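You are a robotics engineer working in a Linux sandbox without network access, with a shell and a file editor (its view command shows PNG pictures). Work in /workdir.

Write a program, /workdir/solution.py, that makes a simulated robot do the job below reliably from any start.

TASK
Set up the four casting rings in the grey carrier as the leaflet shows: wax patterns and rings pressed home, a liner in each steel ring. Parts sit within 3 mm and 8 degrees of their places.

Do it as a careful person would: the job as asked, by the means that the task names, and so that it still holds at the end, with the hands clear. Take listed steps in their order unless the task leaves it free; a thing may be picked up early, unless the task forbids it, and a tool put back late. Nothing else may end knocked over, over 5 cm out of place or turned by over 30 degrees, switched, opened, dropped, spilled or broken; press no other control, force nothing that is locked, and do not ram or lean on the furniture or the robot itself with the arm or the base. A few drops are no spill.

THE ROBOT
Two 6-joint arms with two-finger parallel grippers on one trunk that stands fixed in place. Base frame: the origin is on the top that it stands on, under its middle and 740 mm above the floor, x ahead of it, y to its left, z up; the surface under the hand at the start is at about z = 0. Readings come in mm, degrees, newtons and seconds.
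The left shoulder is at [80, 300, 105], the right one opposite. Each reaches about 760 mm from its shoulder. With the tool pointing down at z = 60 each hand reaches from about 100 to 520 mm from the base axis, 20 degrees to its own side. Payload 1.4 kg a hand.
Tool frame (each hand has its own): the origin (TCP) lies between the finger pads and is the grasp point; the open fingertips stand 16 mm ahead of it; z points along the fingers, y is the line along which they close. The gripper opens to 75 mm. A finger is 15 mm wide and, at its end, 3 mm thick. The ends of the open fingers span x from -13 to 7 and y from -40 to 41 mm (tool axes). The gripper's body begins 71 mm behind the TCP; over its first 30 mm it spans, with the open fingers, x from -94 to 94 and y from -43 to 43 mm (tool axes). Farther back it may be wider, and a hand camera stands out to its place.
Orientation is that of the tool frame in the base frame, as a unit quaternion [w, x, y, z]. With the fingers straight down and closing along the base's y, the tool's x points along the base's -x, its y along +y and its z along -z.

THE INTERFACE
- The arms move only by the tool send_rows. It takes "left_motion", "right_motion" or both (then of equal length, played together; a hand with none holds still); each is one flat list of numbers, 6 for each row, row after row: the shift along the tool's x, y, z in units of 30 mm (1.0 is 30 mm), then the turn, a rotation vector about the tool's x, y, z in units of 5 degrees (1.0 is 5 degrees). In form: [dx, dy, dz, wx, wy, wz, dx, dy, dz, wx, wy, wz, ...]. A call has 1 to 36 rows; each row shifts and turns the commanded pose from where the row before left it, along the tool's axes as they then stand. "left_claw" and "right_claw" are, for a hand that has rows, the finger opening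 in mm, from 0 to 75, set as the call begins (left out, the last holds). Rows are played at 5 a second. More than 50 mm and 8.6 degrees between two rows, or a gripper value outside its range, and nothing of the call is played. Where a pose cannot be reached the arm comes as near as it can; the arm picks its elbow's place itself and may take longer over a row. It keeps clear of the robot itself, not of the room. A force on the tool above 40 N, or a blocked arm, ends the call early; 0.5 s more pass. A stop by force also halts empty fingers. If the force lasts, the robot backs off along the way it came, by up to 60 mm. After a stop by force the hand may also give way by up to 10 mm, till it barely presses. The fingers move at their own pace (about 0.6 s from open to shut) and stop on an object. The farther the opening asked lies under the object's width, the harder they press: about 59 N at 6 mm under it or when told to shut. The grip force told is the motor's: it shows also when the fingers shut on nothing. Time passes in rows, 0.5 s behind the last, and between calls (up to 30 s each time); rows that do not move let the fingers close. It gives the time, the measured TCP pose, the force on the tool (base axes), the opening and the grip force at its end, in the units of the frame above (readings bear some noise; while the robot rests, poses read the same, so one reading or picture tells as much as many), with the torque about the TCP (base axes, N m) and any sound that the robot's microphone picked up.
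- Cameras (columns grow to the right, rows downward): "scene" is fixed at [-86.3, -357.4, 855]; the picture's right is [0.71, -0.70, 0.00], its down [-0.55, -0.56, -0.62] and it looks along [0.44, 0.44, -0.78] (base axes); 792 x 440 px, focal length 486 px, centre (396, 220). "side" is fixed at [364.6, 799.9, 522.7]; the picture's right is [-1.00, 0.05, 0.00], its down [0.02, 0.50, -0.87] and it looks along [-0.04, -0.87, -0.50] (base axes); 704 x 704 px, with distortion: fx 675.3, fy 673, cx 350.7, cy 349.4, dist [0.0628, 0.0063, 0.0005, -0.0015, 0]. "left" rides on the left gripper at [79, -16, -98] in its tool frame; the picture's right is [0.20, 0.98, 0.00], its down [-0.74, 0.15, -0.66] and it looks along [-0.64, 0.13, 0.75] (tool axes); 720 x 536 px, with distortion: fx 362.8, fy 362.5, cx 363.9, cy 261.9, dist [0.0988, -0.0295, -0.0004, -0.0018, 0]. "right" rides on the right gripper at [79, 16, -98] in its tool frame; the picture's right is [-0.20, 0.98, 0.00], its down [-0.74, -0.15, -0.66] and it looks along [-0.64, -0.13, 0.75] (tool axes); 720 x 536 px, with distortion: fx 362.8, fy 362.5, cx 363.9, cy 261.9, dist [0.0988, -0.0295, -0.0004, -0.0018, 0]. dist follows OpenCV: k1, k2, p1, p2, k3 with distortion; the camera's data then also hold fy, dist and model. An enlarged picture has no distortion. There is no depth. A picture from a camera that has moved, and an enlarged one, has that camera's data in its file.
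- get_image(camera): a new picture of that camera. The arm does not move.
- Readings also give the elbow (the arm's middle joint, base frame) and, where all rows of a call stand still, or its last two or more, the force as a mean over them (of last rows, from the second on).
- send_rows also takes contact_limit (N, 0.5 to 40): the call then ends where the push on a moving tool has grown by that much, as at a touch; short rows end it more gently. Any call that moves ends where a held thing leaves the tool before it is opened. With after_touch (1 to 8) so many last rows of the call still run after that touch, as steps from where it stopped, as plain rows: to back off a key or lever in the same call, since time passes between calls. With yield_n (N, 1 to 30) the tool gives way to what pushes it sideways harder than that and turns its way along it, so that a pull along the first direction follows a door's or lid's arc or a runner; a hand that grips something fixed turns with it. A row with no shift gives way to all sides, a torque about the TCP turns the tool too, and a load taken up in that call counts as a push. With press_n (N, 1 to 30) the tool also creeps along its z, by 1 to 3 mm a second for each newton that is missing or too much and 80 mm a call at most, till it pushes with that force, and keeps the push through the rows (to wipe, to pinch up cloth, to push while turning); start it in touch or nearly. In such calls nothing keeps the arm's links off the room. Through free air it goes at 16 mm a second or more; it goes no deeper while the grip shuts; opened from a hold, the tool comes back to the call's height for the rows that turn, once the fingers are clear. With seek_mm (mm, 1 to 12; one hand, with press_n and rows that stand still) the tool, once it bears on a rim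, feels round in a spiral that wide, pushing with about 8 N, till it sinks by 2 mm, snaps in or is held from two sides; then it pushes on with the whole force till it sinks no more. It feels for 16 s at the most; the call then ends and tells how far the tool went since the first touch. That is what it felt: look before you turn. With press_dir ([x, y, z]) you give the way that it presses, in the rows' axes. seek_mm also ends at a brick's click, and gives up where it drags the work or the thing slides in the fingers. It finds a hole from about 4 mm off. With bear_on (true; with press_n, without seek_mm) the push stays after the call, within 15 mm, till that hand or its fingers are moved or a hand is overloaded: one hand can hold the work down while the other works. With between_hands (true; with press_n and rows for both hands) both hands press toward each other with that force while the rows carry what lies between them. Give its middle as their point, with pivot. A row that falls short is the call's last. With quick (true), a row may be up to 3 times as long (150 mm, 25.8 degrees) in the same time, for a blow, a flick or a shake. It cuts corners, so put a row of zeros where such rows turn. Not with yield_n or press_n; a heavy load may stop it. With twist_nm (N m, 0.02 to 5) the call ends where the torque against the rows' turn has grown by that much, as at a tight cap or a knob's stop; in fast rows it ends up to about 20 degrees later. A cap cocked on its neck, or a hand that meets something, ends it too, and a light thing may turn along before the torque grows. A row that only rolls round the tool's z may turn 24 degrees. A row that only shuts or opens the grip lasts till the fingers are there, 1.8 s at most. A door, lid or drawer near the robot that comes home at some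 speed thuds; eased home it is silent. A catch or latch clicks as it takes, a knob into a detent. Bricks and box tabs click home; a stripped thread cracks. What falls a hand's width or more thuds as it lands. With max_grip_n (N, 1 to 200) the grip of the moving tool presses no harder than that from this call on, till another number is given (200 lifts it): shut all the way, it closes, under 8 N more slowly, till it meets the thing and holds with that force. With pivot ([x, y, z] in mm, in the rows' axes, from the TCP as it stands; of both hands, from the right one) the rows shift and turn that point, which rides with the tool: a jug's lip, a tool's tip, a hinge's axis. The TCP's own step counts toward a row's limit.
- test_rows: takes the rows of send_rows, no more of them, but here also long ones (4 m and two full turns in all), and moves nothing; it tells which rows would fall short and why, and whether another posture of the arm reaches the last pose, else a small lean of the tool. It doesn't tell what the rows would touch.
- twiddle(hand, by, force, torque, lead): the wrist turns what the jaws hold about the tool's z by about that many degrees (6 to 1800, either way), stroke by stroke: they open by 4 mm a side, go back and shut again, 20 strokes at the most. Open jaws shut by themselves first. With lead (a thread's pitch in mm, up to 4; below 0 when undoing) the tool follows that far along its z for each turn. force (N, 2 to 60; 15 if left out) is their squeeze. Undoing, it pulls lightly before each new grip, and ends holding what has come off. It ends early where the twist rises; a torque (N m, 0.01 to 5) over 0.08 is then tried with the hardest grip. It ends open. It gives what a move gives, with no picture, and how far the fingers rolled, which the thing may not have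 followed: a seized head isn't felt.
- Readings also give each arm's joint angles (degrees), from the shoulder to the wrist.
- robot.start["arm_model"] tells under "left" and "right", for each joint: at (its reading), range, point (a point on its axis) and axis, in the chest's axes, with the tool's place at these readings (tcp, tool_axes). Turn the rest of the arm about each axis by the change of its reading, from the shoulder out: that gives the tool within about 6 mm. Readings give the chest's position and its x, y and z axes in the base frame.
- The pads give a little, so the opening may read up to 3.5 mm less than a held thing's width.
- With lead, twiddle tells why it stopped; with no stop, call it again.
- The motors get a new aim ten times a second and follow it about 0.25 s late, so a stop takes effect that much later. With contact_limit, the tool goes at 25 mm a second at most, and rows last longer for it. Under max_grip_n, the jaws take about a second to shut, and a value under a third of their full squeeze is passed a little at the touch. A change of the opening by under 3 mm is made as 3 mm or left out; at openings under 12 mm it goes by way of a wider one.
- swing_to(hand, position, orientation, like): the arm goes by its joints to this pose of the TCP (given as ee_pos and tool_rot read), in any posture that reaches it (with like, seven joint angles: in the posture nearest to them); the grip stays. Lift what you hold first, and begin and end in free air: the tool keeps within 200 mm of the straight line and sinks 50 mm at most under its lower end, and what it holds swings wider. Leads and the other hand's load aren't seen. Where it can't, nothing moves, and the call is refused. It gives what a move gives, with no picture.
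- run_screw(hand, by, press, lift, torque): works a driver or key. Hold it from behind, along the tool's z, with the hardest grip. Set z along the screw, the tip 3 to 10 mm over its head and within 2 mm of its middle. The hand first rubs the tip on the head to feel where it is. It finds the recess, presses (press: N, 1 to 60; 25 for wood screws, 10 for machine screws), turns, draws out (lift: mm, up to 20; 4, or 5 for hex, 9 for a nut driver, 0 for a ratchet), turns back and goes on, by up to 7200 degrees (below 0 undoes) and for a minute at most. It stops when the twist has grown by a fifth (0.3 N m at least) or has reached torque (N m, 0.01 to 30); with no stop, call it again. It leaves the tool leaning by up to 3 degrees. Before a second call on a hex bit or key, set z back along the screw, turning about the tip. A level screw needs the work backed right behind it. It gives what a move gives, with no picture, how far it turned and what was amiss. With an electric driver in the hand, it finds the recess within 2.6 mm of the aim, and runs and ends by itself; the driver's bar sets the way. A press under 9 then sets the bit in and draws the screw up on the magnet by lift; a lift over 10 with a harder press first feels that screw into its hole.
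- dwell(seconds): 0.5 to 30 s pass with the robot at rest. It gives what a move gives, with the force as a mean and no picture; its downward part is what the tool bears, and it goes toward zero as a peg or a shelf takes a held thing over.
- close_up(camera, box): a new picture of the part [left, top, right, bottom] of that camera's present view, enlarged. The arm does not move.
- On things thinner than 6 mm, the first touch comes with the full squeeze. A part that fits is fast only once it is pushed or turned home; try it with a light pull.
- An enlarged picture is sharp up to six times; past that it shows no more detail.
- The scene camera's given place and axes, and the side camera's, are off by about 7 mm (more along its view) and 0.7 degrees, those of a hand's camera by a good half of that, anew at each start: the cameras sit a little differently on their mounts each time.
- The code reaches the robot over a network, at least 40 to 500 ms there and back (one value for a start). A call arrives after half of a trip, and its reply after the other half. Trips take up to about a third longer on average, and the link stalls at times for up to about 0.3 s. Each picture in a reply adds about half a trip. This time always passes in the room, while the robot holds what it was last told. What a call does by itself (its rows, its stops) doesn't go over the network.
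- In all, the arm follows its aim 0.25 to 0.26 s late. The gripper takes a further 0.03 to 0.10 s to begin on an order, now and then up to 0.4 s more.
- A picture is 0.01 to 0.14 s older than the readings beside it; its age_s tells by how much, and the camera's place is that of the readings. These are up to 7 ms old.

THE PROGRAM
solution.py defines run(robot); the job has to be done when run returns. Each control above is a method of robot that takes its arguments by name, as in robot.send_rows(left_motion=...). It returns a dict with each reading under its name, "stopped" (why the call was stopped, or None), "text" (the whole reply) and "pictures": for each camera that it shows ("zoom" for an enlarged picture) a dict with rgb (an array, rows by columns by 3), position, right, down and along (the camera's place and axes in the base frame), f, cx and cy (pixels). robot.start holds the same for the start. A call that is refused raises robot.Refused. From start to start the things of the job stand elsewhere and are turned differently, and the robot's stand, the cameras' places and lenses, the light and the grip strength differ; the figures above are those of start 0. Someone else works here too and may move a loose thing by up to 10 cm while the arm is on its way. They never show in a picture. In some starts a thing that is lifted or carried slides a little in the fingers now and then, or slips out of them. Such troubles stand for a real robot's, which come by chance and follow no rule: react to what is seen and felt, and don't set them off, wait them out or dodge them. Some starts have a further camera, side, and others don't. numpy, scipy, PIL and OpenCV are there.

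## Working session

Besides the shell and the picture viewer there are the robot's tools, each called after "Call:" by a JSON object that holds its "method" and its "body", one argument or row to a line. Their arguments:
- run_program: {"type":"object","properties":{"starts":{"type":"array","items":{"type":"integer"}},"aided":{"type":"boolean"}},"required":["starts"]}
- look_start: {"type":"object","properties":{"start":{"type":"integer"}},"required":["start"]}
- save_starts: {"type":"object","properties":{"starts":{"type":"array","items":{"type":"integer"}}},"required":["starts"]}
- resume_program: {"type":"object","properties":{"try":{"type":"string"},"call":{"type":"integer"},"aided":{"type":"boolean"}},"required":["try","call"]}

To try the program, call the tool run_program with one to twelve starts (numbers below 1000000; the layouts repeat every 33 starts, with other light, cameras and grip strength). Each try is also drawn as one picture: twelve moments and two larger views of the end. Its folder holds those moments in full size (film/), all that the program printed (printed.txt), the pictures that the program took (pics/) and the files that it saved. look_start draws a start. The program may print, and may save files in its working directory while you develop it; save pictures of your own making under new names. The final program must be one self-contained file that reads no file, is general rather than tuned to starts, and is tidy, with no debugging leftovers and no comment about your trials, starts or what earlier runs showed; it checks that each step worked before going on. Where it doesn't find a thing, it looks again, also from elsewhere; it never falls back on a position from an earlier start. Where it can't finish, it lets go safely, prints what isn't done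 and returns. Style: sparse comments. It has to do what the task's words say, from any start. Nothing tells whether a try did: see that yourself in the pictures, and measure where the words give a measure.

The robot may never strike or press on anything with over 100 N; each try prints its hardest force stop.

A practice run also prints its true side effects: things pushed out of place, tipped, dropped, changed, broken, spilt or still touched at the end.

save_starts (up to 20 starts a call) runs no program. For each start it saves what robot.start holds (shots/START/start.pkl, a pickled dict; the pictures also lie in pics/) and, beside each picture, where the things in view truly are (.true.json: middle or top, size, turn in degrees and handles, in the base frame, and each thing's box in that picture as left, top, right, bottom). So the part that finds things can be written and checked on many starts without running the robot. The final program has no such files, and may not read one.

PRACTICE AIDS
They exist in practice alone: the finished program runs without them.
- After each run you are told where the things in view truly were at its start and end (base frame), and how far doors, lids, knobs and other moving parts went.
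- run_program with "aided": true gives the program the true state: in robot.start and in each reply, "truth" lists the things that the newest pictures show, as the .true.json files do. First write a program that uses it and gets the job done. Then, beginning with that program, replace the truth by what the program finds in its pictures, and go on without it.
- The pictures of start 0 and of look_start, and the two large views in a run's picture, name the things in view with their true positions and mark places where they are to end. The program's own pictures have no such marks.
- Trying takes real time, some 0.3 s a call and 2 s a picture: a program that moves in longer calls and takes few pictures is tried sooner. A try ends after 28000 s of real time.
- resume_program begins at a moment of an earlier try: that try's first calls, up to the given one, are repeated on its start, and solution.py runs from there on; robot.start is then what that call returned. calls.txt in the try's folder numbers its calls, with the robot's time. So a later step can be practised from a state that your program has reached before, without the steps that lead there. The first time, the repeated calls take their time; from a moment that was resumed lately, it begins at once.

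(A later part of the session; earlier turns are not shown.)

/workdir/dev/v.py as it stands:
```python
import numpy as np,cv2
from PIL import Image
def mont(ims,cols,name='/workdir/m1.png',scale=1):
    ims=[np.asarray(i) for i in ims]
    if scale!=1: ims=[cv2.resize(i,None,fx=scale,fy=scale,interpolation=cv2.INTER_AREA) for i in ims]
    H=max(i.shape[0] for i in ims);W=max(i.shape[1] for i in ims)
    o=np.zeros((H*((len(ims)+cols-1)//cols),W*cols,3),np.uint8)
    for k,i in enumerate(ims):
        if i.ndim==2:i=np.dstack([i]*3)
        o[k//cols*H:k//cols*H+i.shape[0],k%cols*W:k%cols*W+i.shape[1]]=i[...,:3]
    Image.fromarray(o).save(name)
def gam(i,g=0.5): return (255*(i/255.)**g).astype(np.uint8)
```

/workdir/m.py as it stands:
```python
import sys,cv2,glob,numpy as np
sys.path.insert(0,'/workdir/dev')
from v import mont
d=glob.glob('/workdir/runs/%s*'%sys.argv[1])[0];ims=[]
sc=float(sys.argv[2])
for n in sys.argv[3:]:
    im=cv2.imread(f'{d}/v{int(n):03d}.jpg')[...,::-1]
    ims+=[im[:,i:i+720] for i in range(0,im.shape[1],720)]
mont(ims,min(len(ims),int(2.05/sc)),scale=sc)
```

```bash
cd /workdir; awk -F'[][]' '$2>=135 && $2<=660' runs/035_start109/log.txt | cut -c1-190 | head -170
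```

```text
[147] found [('red sprue base', array([365. , 299.6,  11.4]), 0), ('green sprue base', array([532.7, 486.2,  10.8]), 0), ('yellow sprue base', array([317.6, 482.8,  11.8]), 0), ('blue sprue 
[147] map [280.2 180.5]
[147] ===== red sprue base t=422 cpu=113 rss=493
[153] #1 inspect share 0.93 [365.2 299.8   9.9] 0.09
[153] #2 neighbour share 0.22 [363.4 280.8  13.2] 84.88
[153] plan red sprue base worth 18.8 left tilt 0 roll -0 False Grip(height=15.5, girth=np.float64(43.0), opening=np.float64(61.0)) 0
[156] #3 pregrasp share 0.85
[159] grasp miss True [ 0.1 -0.6  1.5  0.1 -0.   0.1] -1.51
[161] width 40.5 43.0
[164] #4 held share 0.80 [-0.7  0.3  0.3 -0.1 -0.3  0.6]
[164] fitting 13.76 tilt 1
[167] #5 anchor share 0.77 [1.  0.1 0.1]
[167] #6 held share 0.78 [-0.  -0.   0.1 -0.  -0.   0.9]
[170] #7 anchor share 0.63 [ 0.8 -0.5 -0.1]
[170] #8 held share 0.80 [ 0.  -0.  -0.1  0.1  0.   0.3]
[170] off hover [-0.6 -0.   1.3  0.3  0.2  0. ]
[173] #9 anchor share 0.74 [ 0.4 -0.   0.7]
[173] #10 held share 0.78 [ 0.   0.   0.  -0.   0.   0.2]
[173] off hover [ 0.5  0.  -2.5 -0.4 -0.   0. ]
[176] #11 anchor share 0.77 [ 0.  -0.4  0. ]
[176] #12 held share 0.79 [-0.   0.  -0.  -0.1 -0.   0.1]
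[176] off hover [-1.   0.3  1.2  0.9  0.4  0. ]
[181] #13 anchor share 0.76 [ 0.   0.3 -0.1]
[181] #14 held share 0.79 [-0.  -0.   0.   0.   0.1  0.3]
[181] off hover [ 0.9 -0.4 -1.2  0.1  0.1  0. ]
[185] #15 anchor share 0.76 [ 0.  -0.3  0.7]
[185] #16 held share 0.79 [ 0.  -0.  -0.1  0.  -0.   0.2]
[185] off hover [-0.1 -0.7 -1.   0.2  0.1  0. ]
[187] lowered 0.57 [-0.1  1.7 -4.4]
[188] #17 anchor share 0.74 [ 0.2 -0.2  0.9]
[188] #18 held share 0.62 [-1.6 -0.2 -1.5 -1.1  7.4 -0.2]
[188] seen at [-0.4  2.  -3. ] 7.94
[191] #19 anchor share 0.70 [-0.1  0.1  0.6]
[191] #20 held share 0.76 [-0.1  0.1  0.3  0.2  1.4 -0.3]
[191] seen at [-0.2  1.  -4.2] after easing 9.84
[197] #21 anchor share 0.73 [ 0.2 -0.4  0. ]
[197] #22 review share 0.86 [-0.4  0.6 -0.1] 0.08 [86.  85.1]
[197] ===== green sprue base t=508 cpu=127 rss=493
[203] #23 inspect share 0.91 [533.7 486.6  10.5] 0.18
[203] #24 neighbour share 0.25 [510.1 483.4  12.3] 93.27
[203] plan green sprue base worth 14.0 left tilt 30 roll -0 False Grip(height=15.5, girth=np.float64(49.0), opening=np.float64(67.0)) 0
[206] #25 pregrasp share 0.81
[211] grasp miss True [-1.2  0.6  0.2  0.5 -1.3  0.1] 0.54
[213] width 45.8 49.0
[216] #26 held share 0.73 [-0.   0.3  1.1  0.1 -0.3  0.4]
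[216] fitting 15.0 tilt 31
[219] #27 anchor share 0.78 [-0.8  0.3 -0.1]
[219] #28 held share 0.74 [-0.2  0.1  0.4  0.4 -0.   0.5]
[222] #29 anchor share 0.73 [-1.   1.1  0.4]
[222] #30 held share 0.69 [ 0.1 -0.  -0.2  0.1  0.   0.1]
[222] off hover [-0.5 -0.   0.5 -0.  -0.1  0. ]
[225] lowered 1.03 [ 1.1 -0.7 -4. ]
[226] #31 anchor share 0.76 [-0.8  0.6  0.6]
[226] #32 held share 0.65 [-0.7  0.2  0.1  0.5  6.9  0. ]
[226] seen at [-0.4  0.1 -3.7] 7.27
[229] #33 anchor share 0.75 [-0.1  0.5 -0.3]
[229] #34 held share 0.66 [ 0.2 -0.3 -2.8  0.3 -1.1  0.1]
[229] seen at [-1.5 -0.8 -2.2] after easing 6.54
[232] #35 anchor share 0.72 [-0.1  0.1  0.3]
[232] #36 held share 0.70 [-0.7  0.2  0.9  0.3 -0.2  0.4]
[232] off hover [-1.2  0.9 -0.3  3.8  5.7  0.1]
[236] #37 anchor share 0.73 [-0.8  0.2 -0. ]
[236] #38 held share 0.68 [-0.2 -0.   0.3  0.2 -0.1  0.2]
[236] off hover [ 1.  -0.7 -0.1 -0.4  0.3  0. ]
[240] #39 anchor share 0.73 [-0.5  0.5 -0.1]
[240] #40 held share 0.69 [ 0.1 -0.  -0.2  0.3  0.   0.5]
[240] off hover [-0.1 -0.6  0.8  0.1 -0.5  0. ]
[243] lowered 1.14 [ 2.1  0.4 -3.9]
[244] #41 anchor share 0.74 [0.2 0.6 0.9]
[244] #42 held share 0.63 [-1.2  0.  -0.6  0.5  6.3  0.2]
[244] seen at [ 0.3  0.3 -3.6] 6.45
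[247] #43 anchor share 0.74 [ 0.4 -0.1  1. ]
[247] #44 held share 0.67 [ 0.7 -0.1 -0.9  0.1 -3.1  0.5]
[247] seen at [ 2.  -0.  -4.3] after easing 1.99
[252] !! send_rows stopped in row 3 (left hand): the held thing left the tool; the commanded pose is now the measured one ['heard: thud']
[252] short ["left joints allow a turn about the tool's z of: [180.0, -70.0]", 'heard: thud', 'stopped in row 3 (left hand): the held thing left the tool; the commanded pose is now the measu
[255] SETBACK green sprue base stopped in row 3 (left hand): the held thing left the tool; the commanded pose is now the measured one
[257] ===== green sprue base t=610 cpu=142 rss=493
[260] #45 anchor share 0.46 [-21.4   4.2  -5.6]
[263] #46 anchor share 0.76 [-25.2   5.9  -0.2]
[263] #47 review share 0.23 [11.  -3.4 15.9] 37.86 [22.  20.5 23.2]
[263] #48 review share 0.28 [ 9.6 -7.  17.1] 39.57 [22.3 20.5 28.4]
[263] SETBACK green sprue base it does not stand in its place
[268] ===== yellow sprue base t=631 cpu=149 rss=493
[274] #49 inspect share 0.90 [319.4 485.5  11.4] 0.11
[274] #50 neighbour share 0.24 [342.7 481.   14.9] 81.5
[274] plan yellow sprue base worth 20.0 left tilt 0 roll 0 False Grip(height=15.5, girth=np.float64(54.0), opening=np.float64(72.0)) 0
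[277] #51 pregrasp share 0.86
[280] grasp miss True [-0.1 -1.   3.1  0.3  0.5 -0.1] -3.1
[282] width 51.7 54.0
[285] #52 held share 0.81 [-1.2  0.3  0.5  0.2 -0.6  1.3]
[285] fitting 15.0 tilt 2
[288] #53 anchor share 0.70 [-24.4   5.4  -0.7]
[288] #54 held share 0.82 [-0.  -0.   0.1 -0.1 -0.   2.6]
[291] #55 anchor share 0.62 [-22.1   5.7  -1.3]
[291] #56 held share 0.80 [ 0.   0.  -0.   0.   0.1  0.5]
[291] off hover [-1.4  1.7  1.5  0.2  0.2  0. ]
[300] #57 anchor share 0.69 [-24.8   5.1  -0.2]
[300] #58 held share 0.81 [-0.  -0.   0.   0.  -0.   0.5]
[300] off hover [ 0.5 -0.4 -5.1  0.3  1.1  0. ]
[306] #59 anchor share 0.68 [-24.4   5.5   0.6]
[306] #60 held share 0.80 [-0.  -0.  -0.  -0.  -0.   0.6]
[306] off hover [-1.5 -0.5 -2.9 -0.   0.4  0. ]
[310] #61 anchor share 0.69 [-24.5   5.4  -0.1]
[310] #62 held share 0.81 [ 0.   0.  -0.  -0.   0.   0.6]
[310] off hover [ 0.3 -0.2  0.9 -0.2 -0.6  0. ]
[313] lowered 1.34 [-0.4 -0.2 -3.7]
[314] #63 anchor share 0.63 [-25.1   5.2   0.9]
[314] #64 held share 0.82 [-1.   0.  -0.   0.3  5.4  0.4]
[314] seen at [-0.2 -0.2 -4.6] 5.92
[316] #65 anchor share 0.65 [-24.6   5.    0.7]
[316] #66 held share 0.82 [ 0.  -0.  -0.  -0.1  0.   0.4]
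[316] seen at [ 0.7  0.  -4.5] after easing 6.01
[322] #67 anchor share 0.58 [-24.4   5.9  -1. ]
[322] #68 review share 0.87 [-0.1 -0.9  0.3] 0.12 [87.3 87.5]
[322] ===== blue sprue base t=710 cpu=163 rss=493
[328] #69 inspect share 0.40 [183.4 354.   11.4] 0.29
[328] #70 around share 0.39 0.04 [184.2 353.9  11. ] 0.31 -0.12
[328] #71 around share 0.24 0.04 [188.9 409.4  22.5] 2.11 10.46
[328] #72 around share 0.31 0.1 [180.2 352.3  30. ] 134.93 4.88
[328] #73 around share 0.28 0.1 [188.9 357.2  53.1] 132.06 27.14
[328] #74 around share 0.29 0.1 [190.9 389.7  29.5] 96.07 -0.51
[385] carrier [265.6 184. ] 0.37
[385] carrier [254.7 185.7] 0.68
[385] found [('blue sprue base', array([194. , 423.9,  13.6]), 0)]
[391] #75 inspect share 0.91 [192.2 427.7  11.6] 0.3
[391] plan blue sprue base worth 15.2 left tilt 0 roll -0 False Grip(height=15.5, girth=np.float64(59.0), opening=75) 0
[394] #76 pregrasp share 0.85
[397] grasp miss True [-0.  -0.4  0.7  0.2  0.1 -0.2] -0.68
[399] width 53.9 59.0
[402] #77 held share 0.84 [-0.6  0.2  0.3 -0.  -0.5 -0.7]
[402] fitting 10.21 tilt 1
[405] #78 anchor share 0.60 [1.  1.  0.9]
[405] #79 held share 0.80 [-0.  -0.   0.   0.1  0.  -1.1]
[408] #80 anchor share 0.53 [2.  0.4 0. ]
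[408] #81 held share 0.56 [-3.9 -0.7  1.3 -2.5 26.2 -0. ]
[408] off hover [  0.6  -3.8   4.6 -24.8   7.5  -0. ]
[417] #82 anchor share 0.54 [-0.3  1.5  0.9]
[417] #83 held share 0.45 [-3.   0.7 -2.8  1.9 22.9 -1.1]
[417] off hover [ -1.2  -2.3   3.2 -23.2   2.3   0.1]
[421] #84 anchor share 0.58 [-0.8  1.7 -0.3]
[421] #85 held share 0.32 [ 0.   0.2 -0.7  0.6  0.5 -0.7]
[421] off hover [ 0.2  0.4  2.7 -1.  -1.8  0. ]
[424] #86 anchor share 0.57 [-0.9  1.7  1.1]
[424] #87 held share 0.41 [-6.8 -0.1 -0.3 -0.  -1.9 -0.1]
[424] off hover [ 0.5  3.9  2.2  0.2 -1.9  0. ]
[429] #88 anchor share 0.54 [-0.9  2.3  1.1]
[429] #89 held share 0.35 [ 0.2  0.2  1.6 -0.3  0.6  0.3]
[429] off hover [ 0.3  1.4 -0.1 -0.6 -0.2  0. ]
[434] lowered 9.36 [ 5.8 -5.   4.4]
[435] #90 anchor share 0.57 [-1.4  2.5  0.7]
[435] #91 held share 0.50 [ 3.6 -0.7 -6.   0.2 -0.6  0. ]
[435] seen at [ 0.1 -2.2  6. ] 1.65
[438] #92 anchor share 0.67 [-1.3  2.  -0.5]
[438] #93 held share 0.47 [ 0.8  0.   0.2 -0.   0.2  0. ]
[438] off hover [-1.  -0.6  5.9  0.2 -0.3  0. ]
[449] #94 anchor share 0.55 [-1.1  2.7  0.4]
[449] #95 held share 0.42 [-0.4  1.1  3.  -1.5 -6.1  2. ]
[449] off hover [ 0.5  4.7 -2.1  6.2 -0.6 -0. ]
[455] #96 anchor share 0.57 [-1.6  1.7 -0. ]
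[455] #97 held share 0.40 [-0.3  0.2  0.2  0.5  4.5 -0.6]
[455] off hover [-1.5 -1.  -0.4 -4.8  0.6  0. ]
[466] #98 anchor share 0.56 [-1.1  1.4 -0. ]
[466] #99 held share 0.37 [ 0.3 -0.1  0.4 -0.1  0.8  0. ]
[466] off hover [-0.1 -0.6 -1.  -0.9  0.3  0. ]
[467] lowered 8.2 [ 4.8 -2.7  3.2]
[468] #100 anchor share 0.55 [-0.4  2.4  0.9]
[468] #101 held share 0.40 [-0.8  0.2 -0.4  1.2  0.9 -1.3]
[468] seen at [ 3.9 -4.   3.2] 1.91
[471] #102 anchor share 0.53 [-0.7  2.6 -0. ]
```

View /workdir/runs/035_start109/film.png

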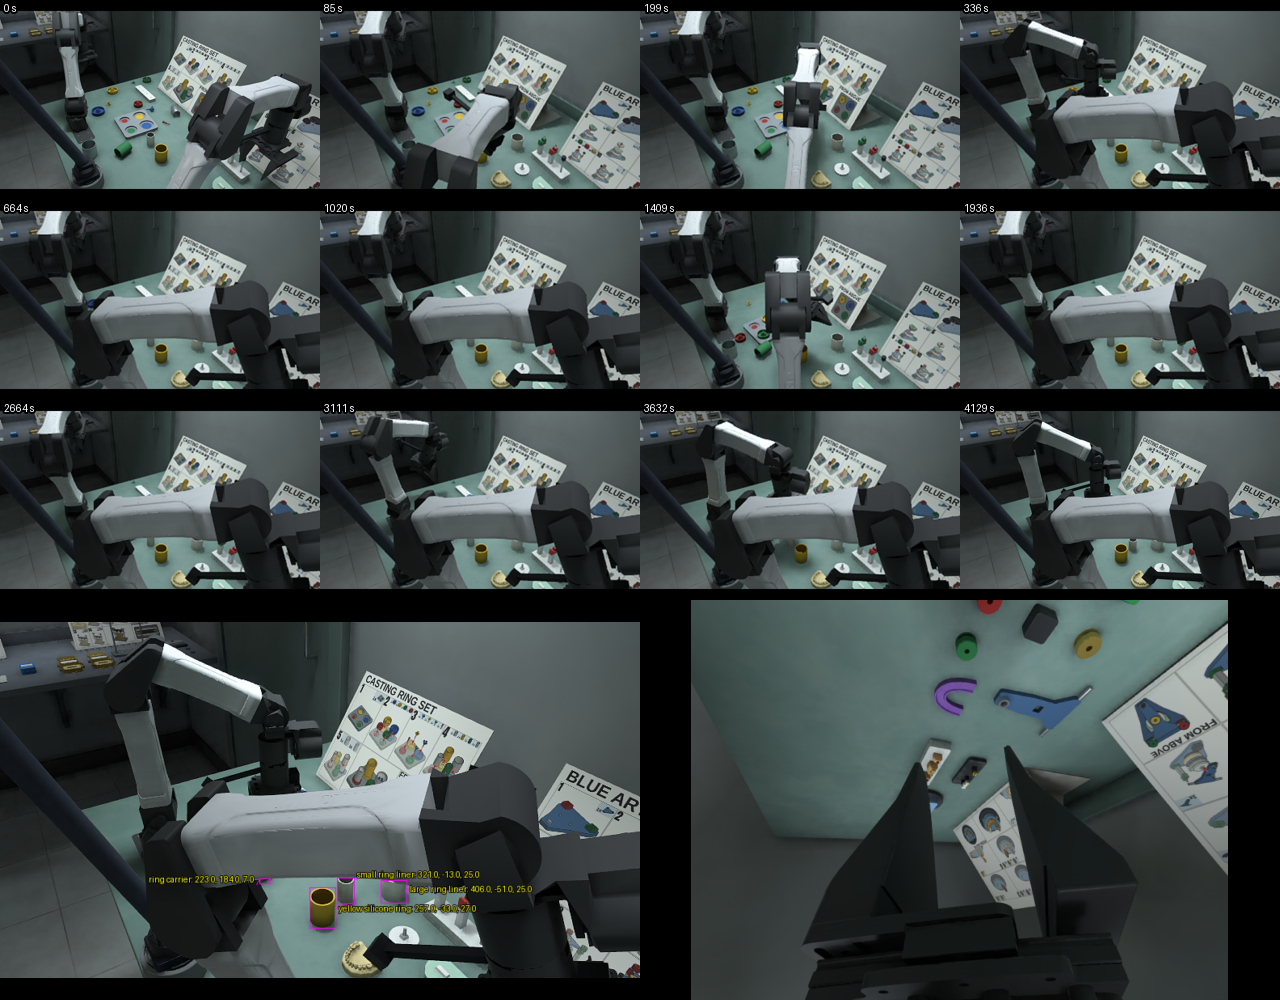

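```bash
cd /workdir; sed -n 244,256p runs/035_start109/calls.txt; python3 m.py 035_start109 0.5 26 32 34 42 44 45 46 79 81 83 85
```

```text
244 406.9 s close_up
245 409.5 s send_rows
246 410.7 s send_rows
247 410.9 s close_up
248 417.7 s send_rows
249 417.9 s test_rows
250 420.0 s send_rows
251 420.3 s test_rows
252 422.2 s send_rows
253 423.1 s send_rows
254 424.0 s swing_to
255 424.9 s swing_to
256 425.1 s test_rows
```

View /workdir/m1.png

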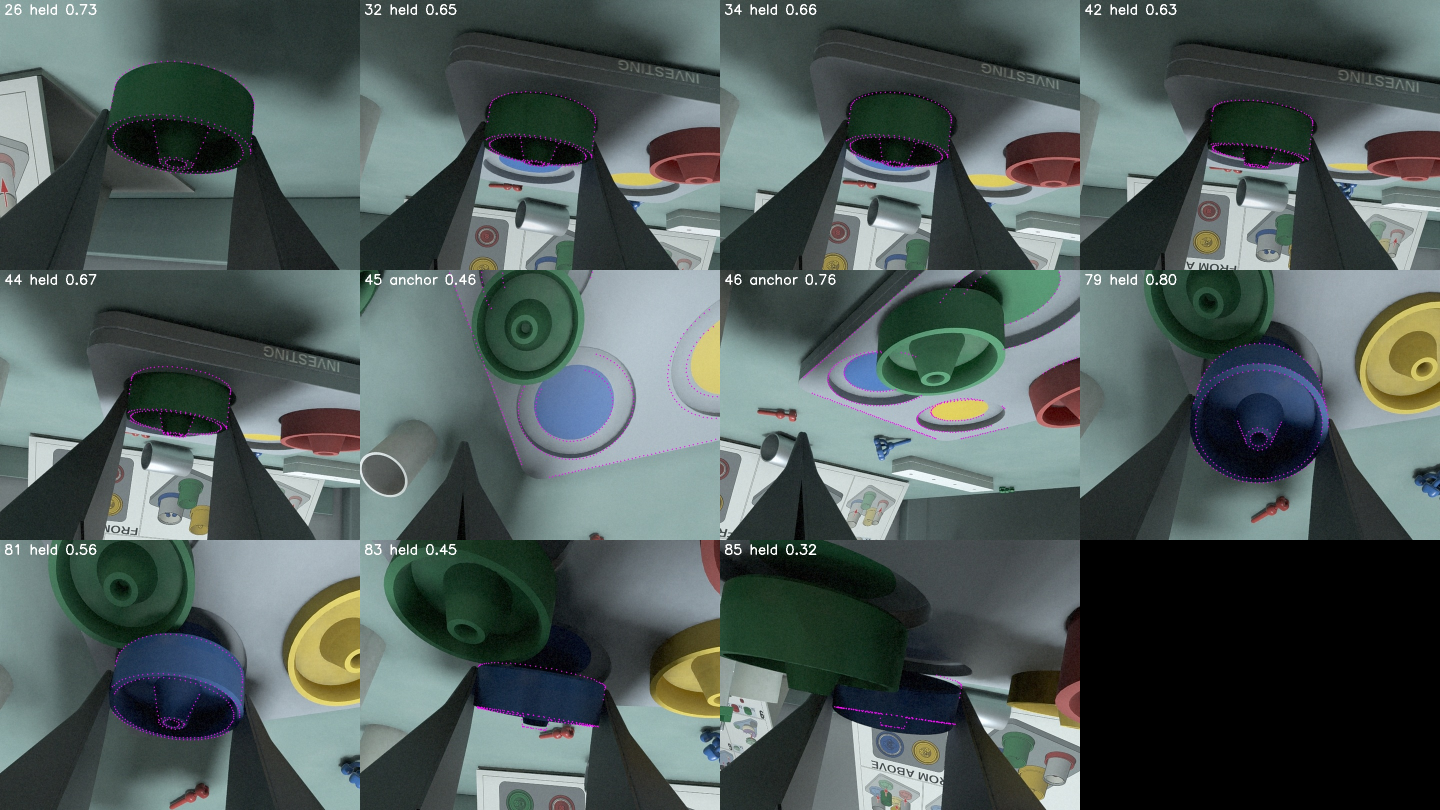

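```bash
cd /workdir; cat > solution.py <<'E'
import cv2
def run(robot):
    print(robot.start['text'])
    for c in ('left','scene'):
        p=robot.get_image(camera=c)['pictures'][c]
        cv2.imwrite('z_%s.png'%c,p['rgb'][...,::-1])
E
```

```text
(no output)
```

Call:
{"method": "resume_program", "body": {
  "try": "035_start109",
  "call": 250
}}

```text
start 109: the program ran to its end; ended at 421 s after 2 calls; force stops 0; side effects: cr carrier is still touched; cr base green is still touched; picture: runs/036_start109/film.png
truly, at the start (base frame, mm): ring carrier middle [270.0, 192.0, 7.0], turned -94.0 degrees; red sprue base middle [347.0, 316.0, 11.0], turned -62.0 degrees; small ring liner middle [264.0, 53.0, 25.0], turned 68.0 degrees; green sprue base middle [505.0, 510.0, 11.0], turned 23.0 degrees; yellow sprue base middle [292.0, 498.0, 11.0], turned -2.0 degrees; blue sprue base middle [164.0, 360.0, 11.0], turned 4.0 degrees; large ring liner middle [406.0, -51.0, 25.0], turned 123.0 degrees; red wax pattern middle [387.0, 130.0, 4.0], turned -119.0 degrees; small steel ring middle [462.0, 171.0, 17.0], turned -21.0 degrees; green wax pattern middle [435.0, 538.0, 4.0], turned -32.0 degrees; green silicone ring middle [154.0, 66.0, 20.0], turned 109.0 degrees; yellow wax pattern middle [228.0, 408.0, 6.0], turned -177.0 degrees; yellow silicone ring middle [257.0, -33.0, 27.0], turned -131.0 degrees; blue wax pattern middle [376.0, 253.0, 7.0], turned 30.0 degrees; large steel ring middle [47.0, 119.0, 27.0], turned 52.0 degrees; incisal pin middle [439.0, -237.0, 49.0], turned -90.0 degrees
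truly, at the end (base frame, mm): ring carrier middle [255.0, 196.0, 41.0], turned -94.0 degrees; red sprue base middle [231.0, 235.0, 69.0], turned 155.0 degrees; small ring liner middle [264.0, 53.0, 25.0], turned 68.0 degrees; green sprue base middle [227.0, 161.0, 71.0], turned 59.0 degrees; yellow sprue base middle [292.0, 498.0, 11.0], turned -2.0 degrees; blue sprue base middle [164.0, 360.0, 11.0], turned 4.0 degrees; large ring liner middle [406.0, -51.0, 25.0], turned 123.0 degrees; red wax pattern middle [387.0, 130.0, 4.0], turned -119.0 degrees; small steel ring middle [462.0, 171.0, 17.0], turned -21.0 degrees; green wax pattern middle [435.0, 538.0, 4.0], turned -32.0 degrees; green silicone ring middle [154.0, 66.0, 20.0], turned 109.0 degrees; yellow wax pattern middle [228.0, 408.0, 6.0], turned -177.0 degrees; yellow silicone ring middle [257.0, -33.0, 27.0], turned -131.0 degrees; blue wax pattern middle [376.0, 253.0, 7.0], turned 30.0 degrees; large steel ring middle [47.0, 119.0, 27.0], turned 52.0 degrees; articulator frame middle [307.0, -375.0, 11.0], turned -90.0 degrees
clock: 420.0
left_ee_pos: [233.8, 174.6, 72.8]
left_tool_rot: [0.287, 0.008, 0.957, 0.039]
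left_ft_force: [0.8, 0.1, -8.4]
left_torque: [-0.11, -0.08, 0.01]
left_width: 45.1
left_grip_force: 0.1
left_joint angles: [49.4, -25.1, 0.0, 137.8, 47.1, 117.6, 43.4]
left_elbow: [-0.1, 370.1, 344.1]
right_ee_pos: [175.3, -471.2, 252.5]
right_tool_rot: [0.227, 0.445, 0.857, -0.126]
right_ft_force: [0.1, -0.3, 0.1]
right_torque: [-0.02, -0.07, -0.01]
right_width: 0.0
right_grip_force: 40.4
right_joint angles: [-55.6, -24.2, 0.0, 95.2, 78.9, 90.4, -0.8]
right_elbow: [10.1, -227.0, 345.9]
left joints allow a turn about the tool's z of: [180.0, -70.0]
chest position: [0.0, -0.1, 105.1]
chest axes: [[1.0, 0.0, 0.0], [0.0, 1.0, 0.0], [0.0, 0.0, 1.0]]
```

```bash
cd /workdir; cat > t18.py <<'E'
import re,glob,sys
import numpy as np
for f in sorted(glob.glob('runs/%s*/log.txt'%sys.argv[2])):
    cur=None;out=[]
    for l in open(f):
        if '=====' in l:
            cur=l.split('===== ')[1].split(' t=')[0]
            if sys.argv[1] in cur: out.append('\n   '+cur[:6])
        if not cur or sys.argv[1] not in cur: continue
        if 'fitting' in l: out.append('t'+l.split()[-1])
        elif 'seen at' in l: out.append(('e' if 'easing' in l else '')+l.strip().split()[-1]+'@'+l.split(']')[1].split()[-1])
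        elif 'review' in l: out.append('(r%s)'%l.split('share')[1].split(']')[1].split()[0])
        elif 'touch' in l: out.append('P')
        elif 'snap' in l: out.append('snap')
        elif 'SETB' in l: out.append('X')
    print(f[5:17],' '.join(out))
E
python3 t18.py base 035; python3 t18.py liner 035
```

```text
035_start101 
   red sp t0 4.13@-4.9 e3.98@-5.6 (r0.22) 
   green  t0 1.6@-4.7 (r0.17) 
   yellow t1 5.54@-4.5 e1.28@-5.9 (r0.14) 
   blue s t1 5.69@-5. e5.18@-5.5 (r4.96) (r4.86) P (r0.38)
035_start106 
   red sp t1 8.59@-4.5 e8.61@-4.4 (r0.16) 
   green  t2 0.81@-3.8 (r0.2) 
   yellow t1 5.06@-4.2 e0.27@-5.5 (r0.19) 
   blue s t1 4.97@-5. e4.53@-5.2 (r0.14)
035_start108 
   red sp t14 2.25@-3.4 (r0.2) 
   green  t1 6.4@-4.2 e1.86@-5.5 (r0.2) 
   yellow t1 5.06@-4.7 e1.4@-6.5 (r0.19) 
   blue s t1 4.14@-5. e4.15@-5.6 (r0.06)
035_start109 
   red sp t1 7.94@-3. e9.84@-4.2 (r0.08) 
   green  t31 7.27@-3.7 e6.54@-2.2 6.45@-3.6 e1.99@-4.3 X 
   green  (r37.86) (r39.57) X 
   yellow t2 5.92@-4.6 e6.01@-4.5 (r0.12) 
   blue s t1 1.65@6. 1.91@3.2 1.57@0.5 1.16@0.2 1.69@-3.7 X 
   blue s (r2.06) (r4.15) X 
   green  t1 0.92@-5.5 (r0.37) 
   blue s (r4.54) (r1.3) X 
   blue s X 
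   blue s X 
   blue s X 
   blue s (r2.52) (r2.57) X 
   blue s t5 2.39@-6.5 (r0.31) 
   red sp (r4.76) (r1.93) X 
   red sp t1 8.12@-4.1 e6.81@-3.9 (r7.08) (r6.85) P (r0.35) 
   yellow (r0.59) (r0.59) X 
   yellow t1 6.72@-4.9 e5.76@-5.6 (r0.02)
035_start124 
   red sp t13 6.09@-3.9 e5.87@-4.8 (r0.07) 
   green  t1 6.4@-4. e4.93@-4.3 (r0.11) 
   yellow t1 5.2@-4.9 e4.93@-5. (r5.48) (r5.65) P (r0.5) 
   blue s t1 3.56@-4. e4.0@-5. (r0.25)
035_start88/ 
   red sp X 
   red sp X 
   green  t1 7.43@-4.2 e6.91@-4.2 (r0.12) 
   yellow t16 6.07@-4.2 e6.59@-4.9 (r0.12) 
   blue s t0 5.72@-5. e2.57@-5.7 (r0.12) 
   red sp t16 0.77@-4.8 (r0.16)
035_start101 
   small  t15 0.74@-5.1 (r0.41) 
   large  X 
   large  t29 2.85@-3.5 (r0.07)
035_start106 
   small  t30 1.85@-6.2 (r0.14) 
   large  t15 0.16@-4.8 (r0.13)
035_start108 
   small  t17 0.52@-3.5 (r0.29) 
   large  X 
   large  t16 0.58@-5.4 (r0.23) (r1.65)
035_start109 
035_start124 
   small  t15 12.81@-2.6 e12.62@-3.2 (r26.05) (r24.18) (r24.18) X 
   small  t29 0.84@-4.5 (r2.21)
035_start88/ 
   small  t14 0.78@-4.8 (r0.18) 
   large  t15 1.35@-5.6 (r0.17)
```

```bash
cd /workdir; awk -F'[][]' '$2>=560 && $2<=1460' runs/035_start109/log.txt | grep -v -E 'off hover|neighbour' | cut -c1-170 | awk 'BEGIN{n=0} /anchor|held share/{n++; if(n>6) next} !/anchor|held share/{n=0} {print}' | head -190
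```

```text
[561] #134 anchor share 0.58 [-1.2  0.8  0.1]
[561] #135 held share 0.50 [-0.2  0.2  0.3  0.2  0.2 -0.3]
[564] lowered 1.98 [ 1.4  0.7 -3. ]
[565] #136 anchor share 0.59 [-1.   0.6  0.7]
[565] #137 held share 0.62 [-0.7  0.2  1.   0.1  1.3 -0.2]
[565] seen at [ 2.1  0.6 -3.7] 1.69
[571] #138 anchor share 0.26 [0. 0. 0.]
[574] #139 anchor share 0.13 [0. 0. 0.]
[577] #140 anchor share 0.27 [0. 0. 0.]
[577] SETBACK blue sprue base its place is not where it was
[582] ===== blue sprue base t=1288 cpu=263 rss=517
[643] carrier [241.2 181.7] 0.22
[643] carrier [234.5 174.2] 0.69
[643] found []
[646] #141 anchor share 0.67 [-1.3  0.9 -1.8]
[649] #142 anchor share 0.63 [-1.8  1.7  0.1]
[649] #143 review share 0.36 [-2.4  0.2 -3.5] 2.06 [35.8 27.  22.5]
[649] #144 review share 0.31 [-1.4  0.5 -2.2] 4.15 [31.4 25.8 21.3]
[649] SETBACK blue sprue base it does not stand in its place
[654] ===== green sprue base t=1392 cpu=284 rss=517
[662] #145 inspect share 0.36 [246.7 135.7  25.6] 2.45
[662] #146 around share 0.30 0.04 [200.5 132.3   7.2] 4.6 -5.77
[662] #147 around share 0.49 0.04 [246.5 117.    6.8] 2.59 -5.3
[662] #148 around share 0.46 0.1 [243.7 126.5  33.5] 30.01 11.67
[662] #149 around share 0.01 0.1 [304.3 154.   -4.8] 31.85 -27.07
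[662] #150 around share 0.45 0.1 [251.  119.7  11.9] 48.61 -13.72
[719] carrier [232.8 174.2] 0.6
[719] carrier [232.9 174.5] 0.64
[719] found [('green sprue base', None, 0)]
[725] #151 inspect share 0.32 [199.1 135.9   8.1] 1.37
[725] #152 around share 0.45 0.04 [198.6 134.1   7.3] 9.07 -7.45
[725] #153 around share 0.88 0.04 [246.8 122.9  24.6] 0.23 13.51
[725] #154 around share 0.88 0.1 [246.8 122.9  24.6] 0.23 13.5
[725] #155 around share 0.42 0.1 [200.1 140.3  15.3] 40.28 -8.9
[725] #156 around share 0.42 0.1 [247.2 172.8  -2.1] 44.83 -27.13
[725] plan green sprue base worth 16.4 left tilt 0 roll 0 False Grip(height=15.5, girth=np.float64(49.0), opening=np.float64(67.0)) 0
[728] #158 pregrasp share 0.86
[731] grasp miss True [ 0.8  0.8  1.7 -0.3  0.5 -0.2] -1.67
[733] width 44.9 49.0
[736] #159 held share 0.82 [-1.5  0.4  0.8 -0.1 -0.8  1.8]
[736] fitting 14.53 tilt 1
[739] #160 anchor share 0.72 [-0.5 -0.3  0.1]
[739] #161 held share 0.74 [-0.  -0.   0.1 -0.1 -0.   1.9]
[742] #162 anchor share 0.63 [-0.3  0.1 -0.7]
[742] #163 held share 0.74 [ 0.   0.   0.  -0.   0.   1.2]
[746] #164 anchor share 0.64 [ 0.2 -0.3 -1. ]
[746] #165 held share 0.73 [ 0.  -0.  -0.1  0.   0.1  1.2]
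[750] lowered -0.52 [-0.7  0.2 -5.5]
[751] #168 anchor share 0.65 [ 0.4 -0.4 -0.7]
[751] #169 held share 0.73 [-0.1 -0.   0.1  0.   0.   0.9]
[751] seen at [-0.6  0.2 -5.5] 0.92
[757] #170 anchor share 0.75 [-0.1  0.1  0.3]
[757] #171 review share 0.86 [-0.3  0.1 -0.8] 0.37 [85.8 85.9]
[757] ===== blue sprue base t=1595 cpu=344 rss=518
[763] #172 inspect share 0.41 [271.3 141.7  17.4] 8.0
[763] #173 around share 0.45 0.04 [269.4 139.3   9.2] 1.24 -2.42
[763] #174 around share 0.43 0.04 [269.2 139.9   9. ] 1.56 -2.78
[763] #175 around share 0.33 0.1 [279.7 134.2  16.2] 35.35 -9.82
[763] #176 around share 0.18 0.1 [301.  204.8  38.6] 89.35 8.96
[763] #177 around share 0.32 0.1 [261.1 138.4  30.4] 33.0 5.08
[822] carrier [231.8 175. ] 0.73
[822] carrier [231.7 175.1] 0.7
[822] found [('blue sprue base', None, 0)]
[828] #178 inspect share 0.39 [268.6 139.4   8.7] 1.72
[828] #179 around share 0.36 0.04 [267.8 140.8   7.9] 5.04 -5.65
[828] #180 around share 0.28 0.04 [267.5 140.6   7.4] 4.49 -5.87
[828] #181 around share 0.36 0.1 [253.9 197.2  56.4] 31.59 31.62
[828] #182 around share 0.42 0.1 [271.3 138.2  16.3] 30.52 -8.11
[828] #183 around share 0.36 0.1 [280.3 139.9  12.7] 32.5 -12.39
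[834] #184 inspect share 0.23 [187.8 213.8  23.9] 3.78
[834] #185 around share 0.33 0.04 [252.1 140.   14.3] 1.43 2.57
[834] #186 around share 0.38 0.1 [252.6 146.    8.5] 147.43 -12.46
[834] #187 around share 0.35 0.1 [255.5 165.7  65.2] 55.82 34.64
[834] #188 around share 0.41 0.1 [250.  148.9  10.8] 146.77 -10.41
[840] #189 inspect share 0.30 [196.8 137.8  14.1] 3.92
[840] #190 around share 0.32 0.04 [271.9 129.6   4.5] 5.04 -9.08
[840] #191 around share 0.49 0.04 [268.1 138.8   9.6] 0.79 -1.78
[840] #192 around share 0.37 0.1 [241.1 156.4  65.7] 13.49 48.11
[840] #193 around share 0.35 0.1 [245.5 156.5  66.4] 14.37 48.45
[840] #194 around share 0.27 0.1 [224.5 179.1  60.2] 112.66 30.71
[846] #195 inspect share 0.43 [262.9 213.8  17.6] 6.42
[846] #196 around share 0.22 0.04 [317.6 237.1  14.2] 4.54 0.85
[846] #197 around share 0.28 0.1 [324.4 236.8  35.8] 86.49 5.72
[846] #198 around share 0.19 0.1 [307.4 168.   60.3] 73.59 28.88
[846] #199 around share 0.31 0.1 [325.9 239.3  19.2] 94.53 -10.65
[849] #200 anchor share 0.72 [1.3 0.9 0.2]
[852] #201 anchor share 0.73 [-0.8 -0.5  0.7]
[852] #202 review share 0.31 [-0.4 -1.2 -4.6] 4.54 [31.  31.1 10.3]
[852] #203 review share 0.31 [-0.5  0.2 -4.8] 1.3 [31.2 29.5 11.8]
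[852] SETBACK blue sprue base it does not stand in its place
[854] ===== blue sprue base t=1848 cpu=449 rss=520
[860] #204 inspect share 0.25 [270.1 142.2   6.6] 2.45
[860] #205 around share 0.37 0.04 [269.5 139.7   7.6] 5.48 -6.2
[860] #206 around share 0.25 0.04 [268.4 144.5   5.5] 5.12 -8.04
[860] #207 around share 0.37 0.1 [267.  141.3  15.6] 15.66 -2.93
[860] #208 around share 0.51 0.1 [269.  133.3   3. ] 146.12 -18.45
[860] #209 around share 0.34 0.1 [253.2  75.9  39.7] 142.14 16.84
[919] carrier [233.4 174.6] 0.73
[919] carrier [233.7 174.5] 0.74
[919] found [('blue sprue base', None, 0)]
[925] #210 inspect share 0.42 [269.1 139.7   9.4] 0.9
[925] #211 around share 0.40 0.04 [268.7 139.9   9.2] 1.23 -2.4
[925] #212 around share 0.40 0.04 [269.5 139.9   8.9] 2.13 -3.16
[925] #213 around share 0.41 0.1 [329.5 173.   56.1] 78.0 24.97
[925] #214 around share 0.39 0.1 [335.  185.9  53.3] 76.31 22.08
[925] #215 around share 0.30 0.1 [316.4 186.   50.2] 103.89 20.15
[931] #216 inspect share 0.24 [190.9 215.   15.7] 2.71
[931] #217 around share 0.25 0.04 [255.8 156.8   9.5] 8.04 -5.55
[931] #218 around share 0.30 0.1 [251.2 150.7  28.5] 118.92 -0.24
[931] #219 around share 0.41 0.1 [276.8 140.7  21.4] 45.03 -7.27
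[931] #220 around share 0.42 0.1 [259.7 136.4   0.7] 125.04 -26.86
[937] #221 inspect share 0.34 [200.6 137.2  16.8] 2.71
[937] #222 around share 0.12 0.04 [271.7 140.9  15.1] 2.02 3.07
[937] #223 around share 0.25 0.1 [253.6 157.3  -6.5] 88.36 -36.33
[937] #224 around share 0.26 0.1 [277.5 141.7  25.1] 44.43 -3.45
[937] #225 around share 0.29 0.1 [260.6 159.7   6.6] 82.46 -24.12
[943] #226 inspect share 0.43 [264.7 213.8  17.7] 1.15
[943] #227 around share 0.38 0.1 [332.6 240.2  25.6] 90.52 -3.96
[943] #228 around share 0.44 0.1 [330.9 244.4  30.6] 90.32 1.07
[943] #229 around share 0.33 0.1 [314.9 237.1  42.6] 78.27 11.48
[943] plan blue sprue base worth 14.8 left tilt 1 roll -0 False Grip(height=15.5, girth=np.float64(59.0), opening=75) 0
[946] #230 pregrasp share 0.45
[951] grasp miss True [ 1.3  1.1 -0.2  0.2 -0.8  4.6] 0.16
[953] width 51.7 59.0
[955] !! send_rows stopped in row 6 (left hand): the held thing left the tool; the commanded pose is now the measured one []
[955] short ["left joints allow a turn about the tool's z of: [150.0, -100.0]", 'stopped in row 6 (left hand): the held thing left the tool; the commanded pose is now the
[958] SETBACK blue sprue base stopped in row 6 (left hand): the held thing left the tool; the commanded pose is now the measured one
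[960] ===== blue sprue base t=2079 cpu=535 rss=520
[966] #231 inspect share 0.56 [265.6 214.4  11.7] 4.98
[1029] carrier [233.7 175.9] 0.66
[1029] carrier [233.7 175.9] 0.68
[1029] found [('blue sprue base', None, 0)]
[1035] #232 inspect share 0.35 [270.1 142.3   9.7] 2.61
[1035] #233 around share 0.46 0.04 [269.3 139.7   9.6] 2.7 -2.75
[1035] #234 around share 0.43 0.04 [269.  139.8   8.1] 5.34 -5.61
[1035] #235 around share 0.29 0.1 [275.4 135.4  28.3] 43.28 0.08
[1035] #236 around share 0.29 0.1 [274.6 145.3  18.2] 45.63 -10.62
[1035] #237 around share 0.30 0.1 [256.9 139.   23.1] 47.77 -6.18
[1041] #238 inspect share 0.30 [188.4 214.   21.6] 0.98
[1041] #239 around share 0.21 0.04 [257.1 155.7  11.2] 1.16 -0.42
[1041] #240 around share 0.12 0.1 [232.9 147.3  17.3] 131.74 -8.71
[1041] #241 around share 0.27 0.1 [249.9 139.6   8.9] 132.19 -16.97
[1041] #242 around share 0.28 0.1 [250.2 158.1  26.7] 27.35 3.4
[1047] #243 inspect share 0.35 [200.8 135.9  12.3] 3.59
[1047] #244 around share 0.49 0.04 [269.3 140.2   9.5] 2.0 -2.55
[1047] #245 around share 0.39 0.1 [231.4 182.6  31.9] 74.93 0.52
[1047] #246 around share 0.37 0.1 [264.1 157.2  23.1] 89.68 -6.45
[1047] #247 around share 0.34 0.1 [253.6 140.7  25.1] 45.16 -3.61
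[1053] #248 inspect share 0.59 [267.9 215.8  12. ] 4.16
[1053] plan blue sprue base worth 7.7 left tilt 4 roll -4 False Grip(height=15.5, girth=np.float64(59.0), opening=75) 0
[1056] #249 pregrasp share 0.55
[1060] grasp miss True [-3.5 -3.2 -7.8  1.1 -0.9 -3. ] 7.98
[1060] SETBACK blue sprue base the fingers met something
[1065] ===== blue sprue base t=2275 cpu=600 rss=520
[1071] #250 inspect share 0.51 [265.7 215.9  13.7] 6.12
[1071] #251 around share 0.33 0.04 [273.6 153.1  14.9] 4.72 1.55
[1071] #252 around share 0.33 0.1 [285.1 143.7  27.6] 67.38 -3.81
[1071] #253 around share 0.42 0.1 [279.4 178.1   0.4] 98.82 -29.68
[1071] #254 around share 0.30 0.1 [275.2 174.8  17.3] 96.54 -12.66
[1130] carrier [232.6 175.2] 0.8
[1130] carrier [232.6 175.2] 0.81
[1130] found [('blue sprue base', None, 0), ('large steel ring', array([ 53.6, 120. ,  27.2]), 1)]
[1136] #255 inspect share 0.42 [269.2 141.4   9.4] 1.14
[1136] #256 around share 0.29 0.04 [270.5 142.2   7.6] 3.75 -5.32
[1136] #257 around share 0.21 0.04 [250.  132.   16.6] 5.41 2.83
[1136] #258 around share 0.35 0.1 [271.  143.4  19.5] 32.52 -5.67
[1136] #259 around share 0.26 0.1 [247.8 104.4  57.1] 38.9 30.05
[1136] #260 around share 0.35 0.1 [305.4 211.   44.6] 83.07 13.95
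[1142] #261 inspect share 0.25 [188.3 218.1  18.1] 1.76
[1142] #262 around share 0.28 0.1 [245.3 171.   46.4] 62.97 15.12
[1142] #263 around share 0.26 0.1 [267.5 161.1  11.1] 74.8 -20.27
[1142] #264 around share 0.28 0.1 [267.7 158.5  20.7] 72.57 -10.73
[1148] #265 inspect share 0.37 [199.9 137.7  15.4] 3.88
[1148] #266 around share 0.49 0.04 [268.1 141.1  10.2] 2.48 -2.11
[1148] #267 around share 0.33 0.1 [238.3 130.1  38. ] 112.72 8.44
[1148] #268 around share 0.35 0.1 [267.  144.9   3.5] 130.42 -22.89
[1148] #269 around share 0.34 0.1 [234.7 130.5  52.3] 108.65 22.45
[1154] #270 inspect share 0.56 [265.7 214.2  16.3] 4.05
[1154] plan blue sprue base worth 6.9 left tilt 11 roll -1 False Grip(height=15.5, girth=np.float64(59.0), opening=75) 0
[1157] #271 pregrasp share 0.45
[1161] grasp miss True [-4.1  0.6 -5.5  0.1 -1.5  0.3] 6.19
[1161] SETBACK blue sprue base the fingers met something
[1166] ===== blue sprue base t=2481 cpu=677 rss=520
[1172] #272 inspect share 0.52 [267.3 212.7  11.6] 2.49
[1172] #273 around share 0.42 0.04 [291.2 149.9  17.8] 3.48 5.01
[1172] #274 around share 0.29 0.04 [275.6 157.   14. ] 6.36 -0.23
[1172] #275 around share 0.42 0.1 [277.2 161.    5.5] 110.45 -24.25
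[1172] #276 around share 0.40 0.1 [284.9 162.5  18.3] 116.82 -10.71
[1172] #277 around share 0.33 0.1 [266.5 161.3  28.9] 108.94 -0.91
[1233] carrier [233.1 175.2] 0.8
```

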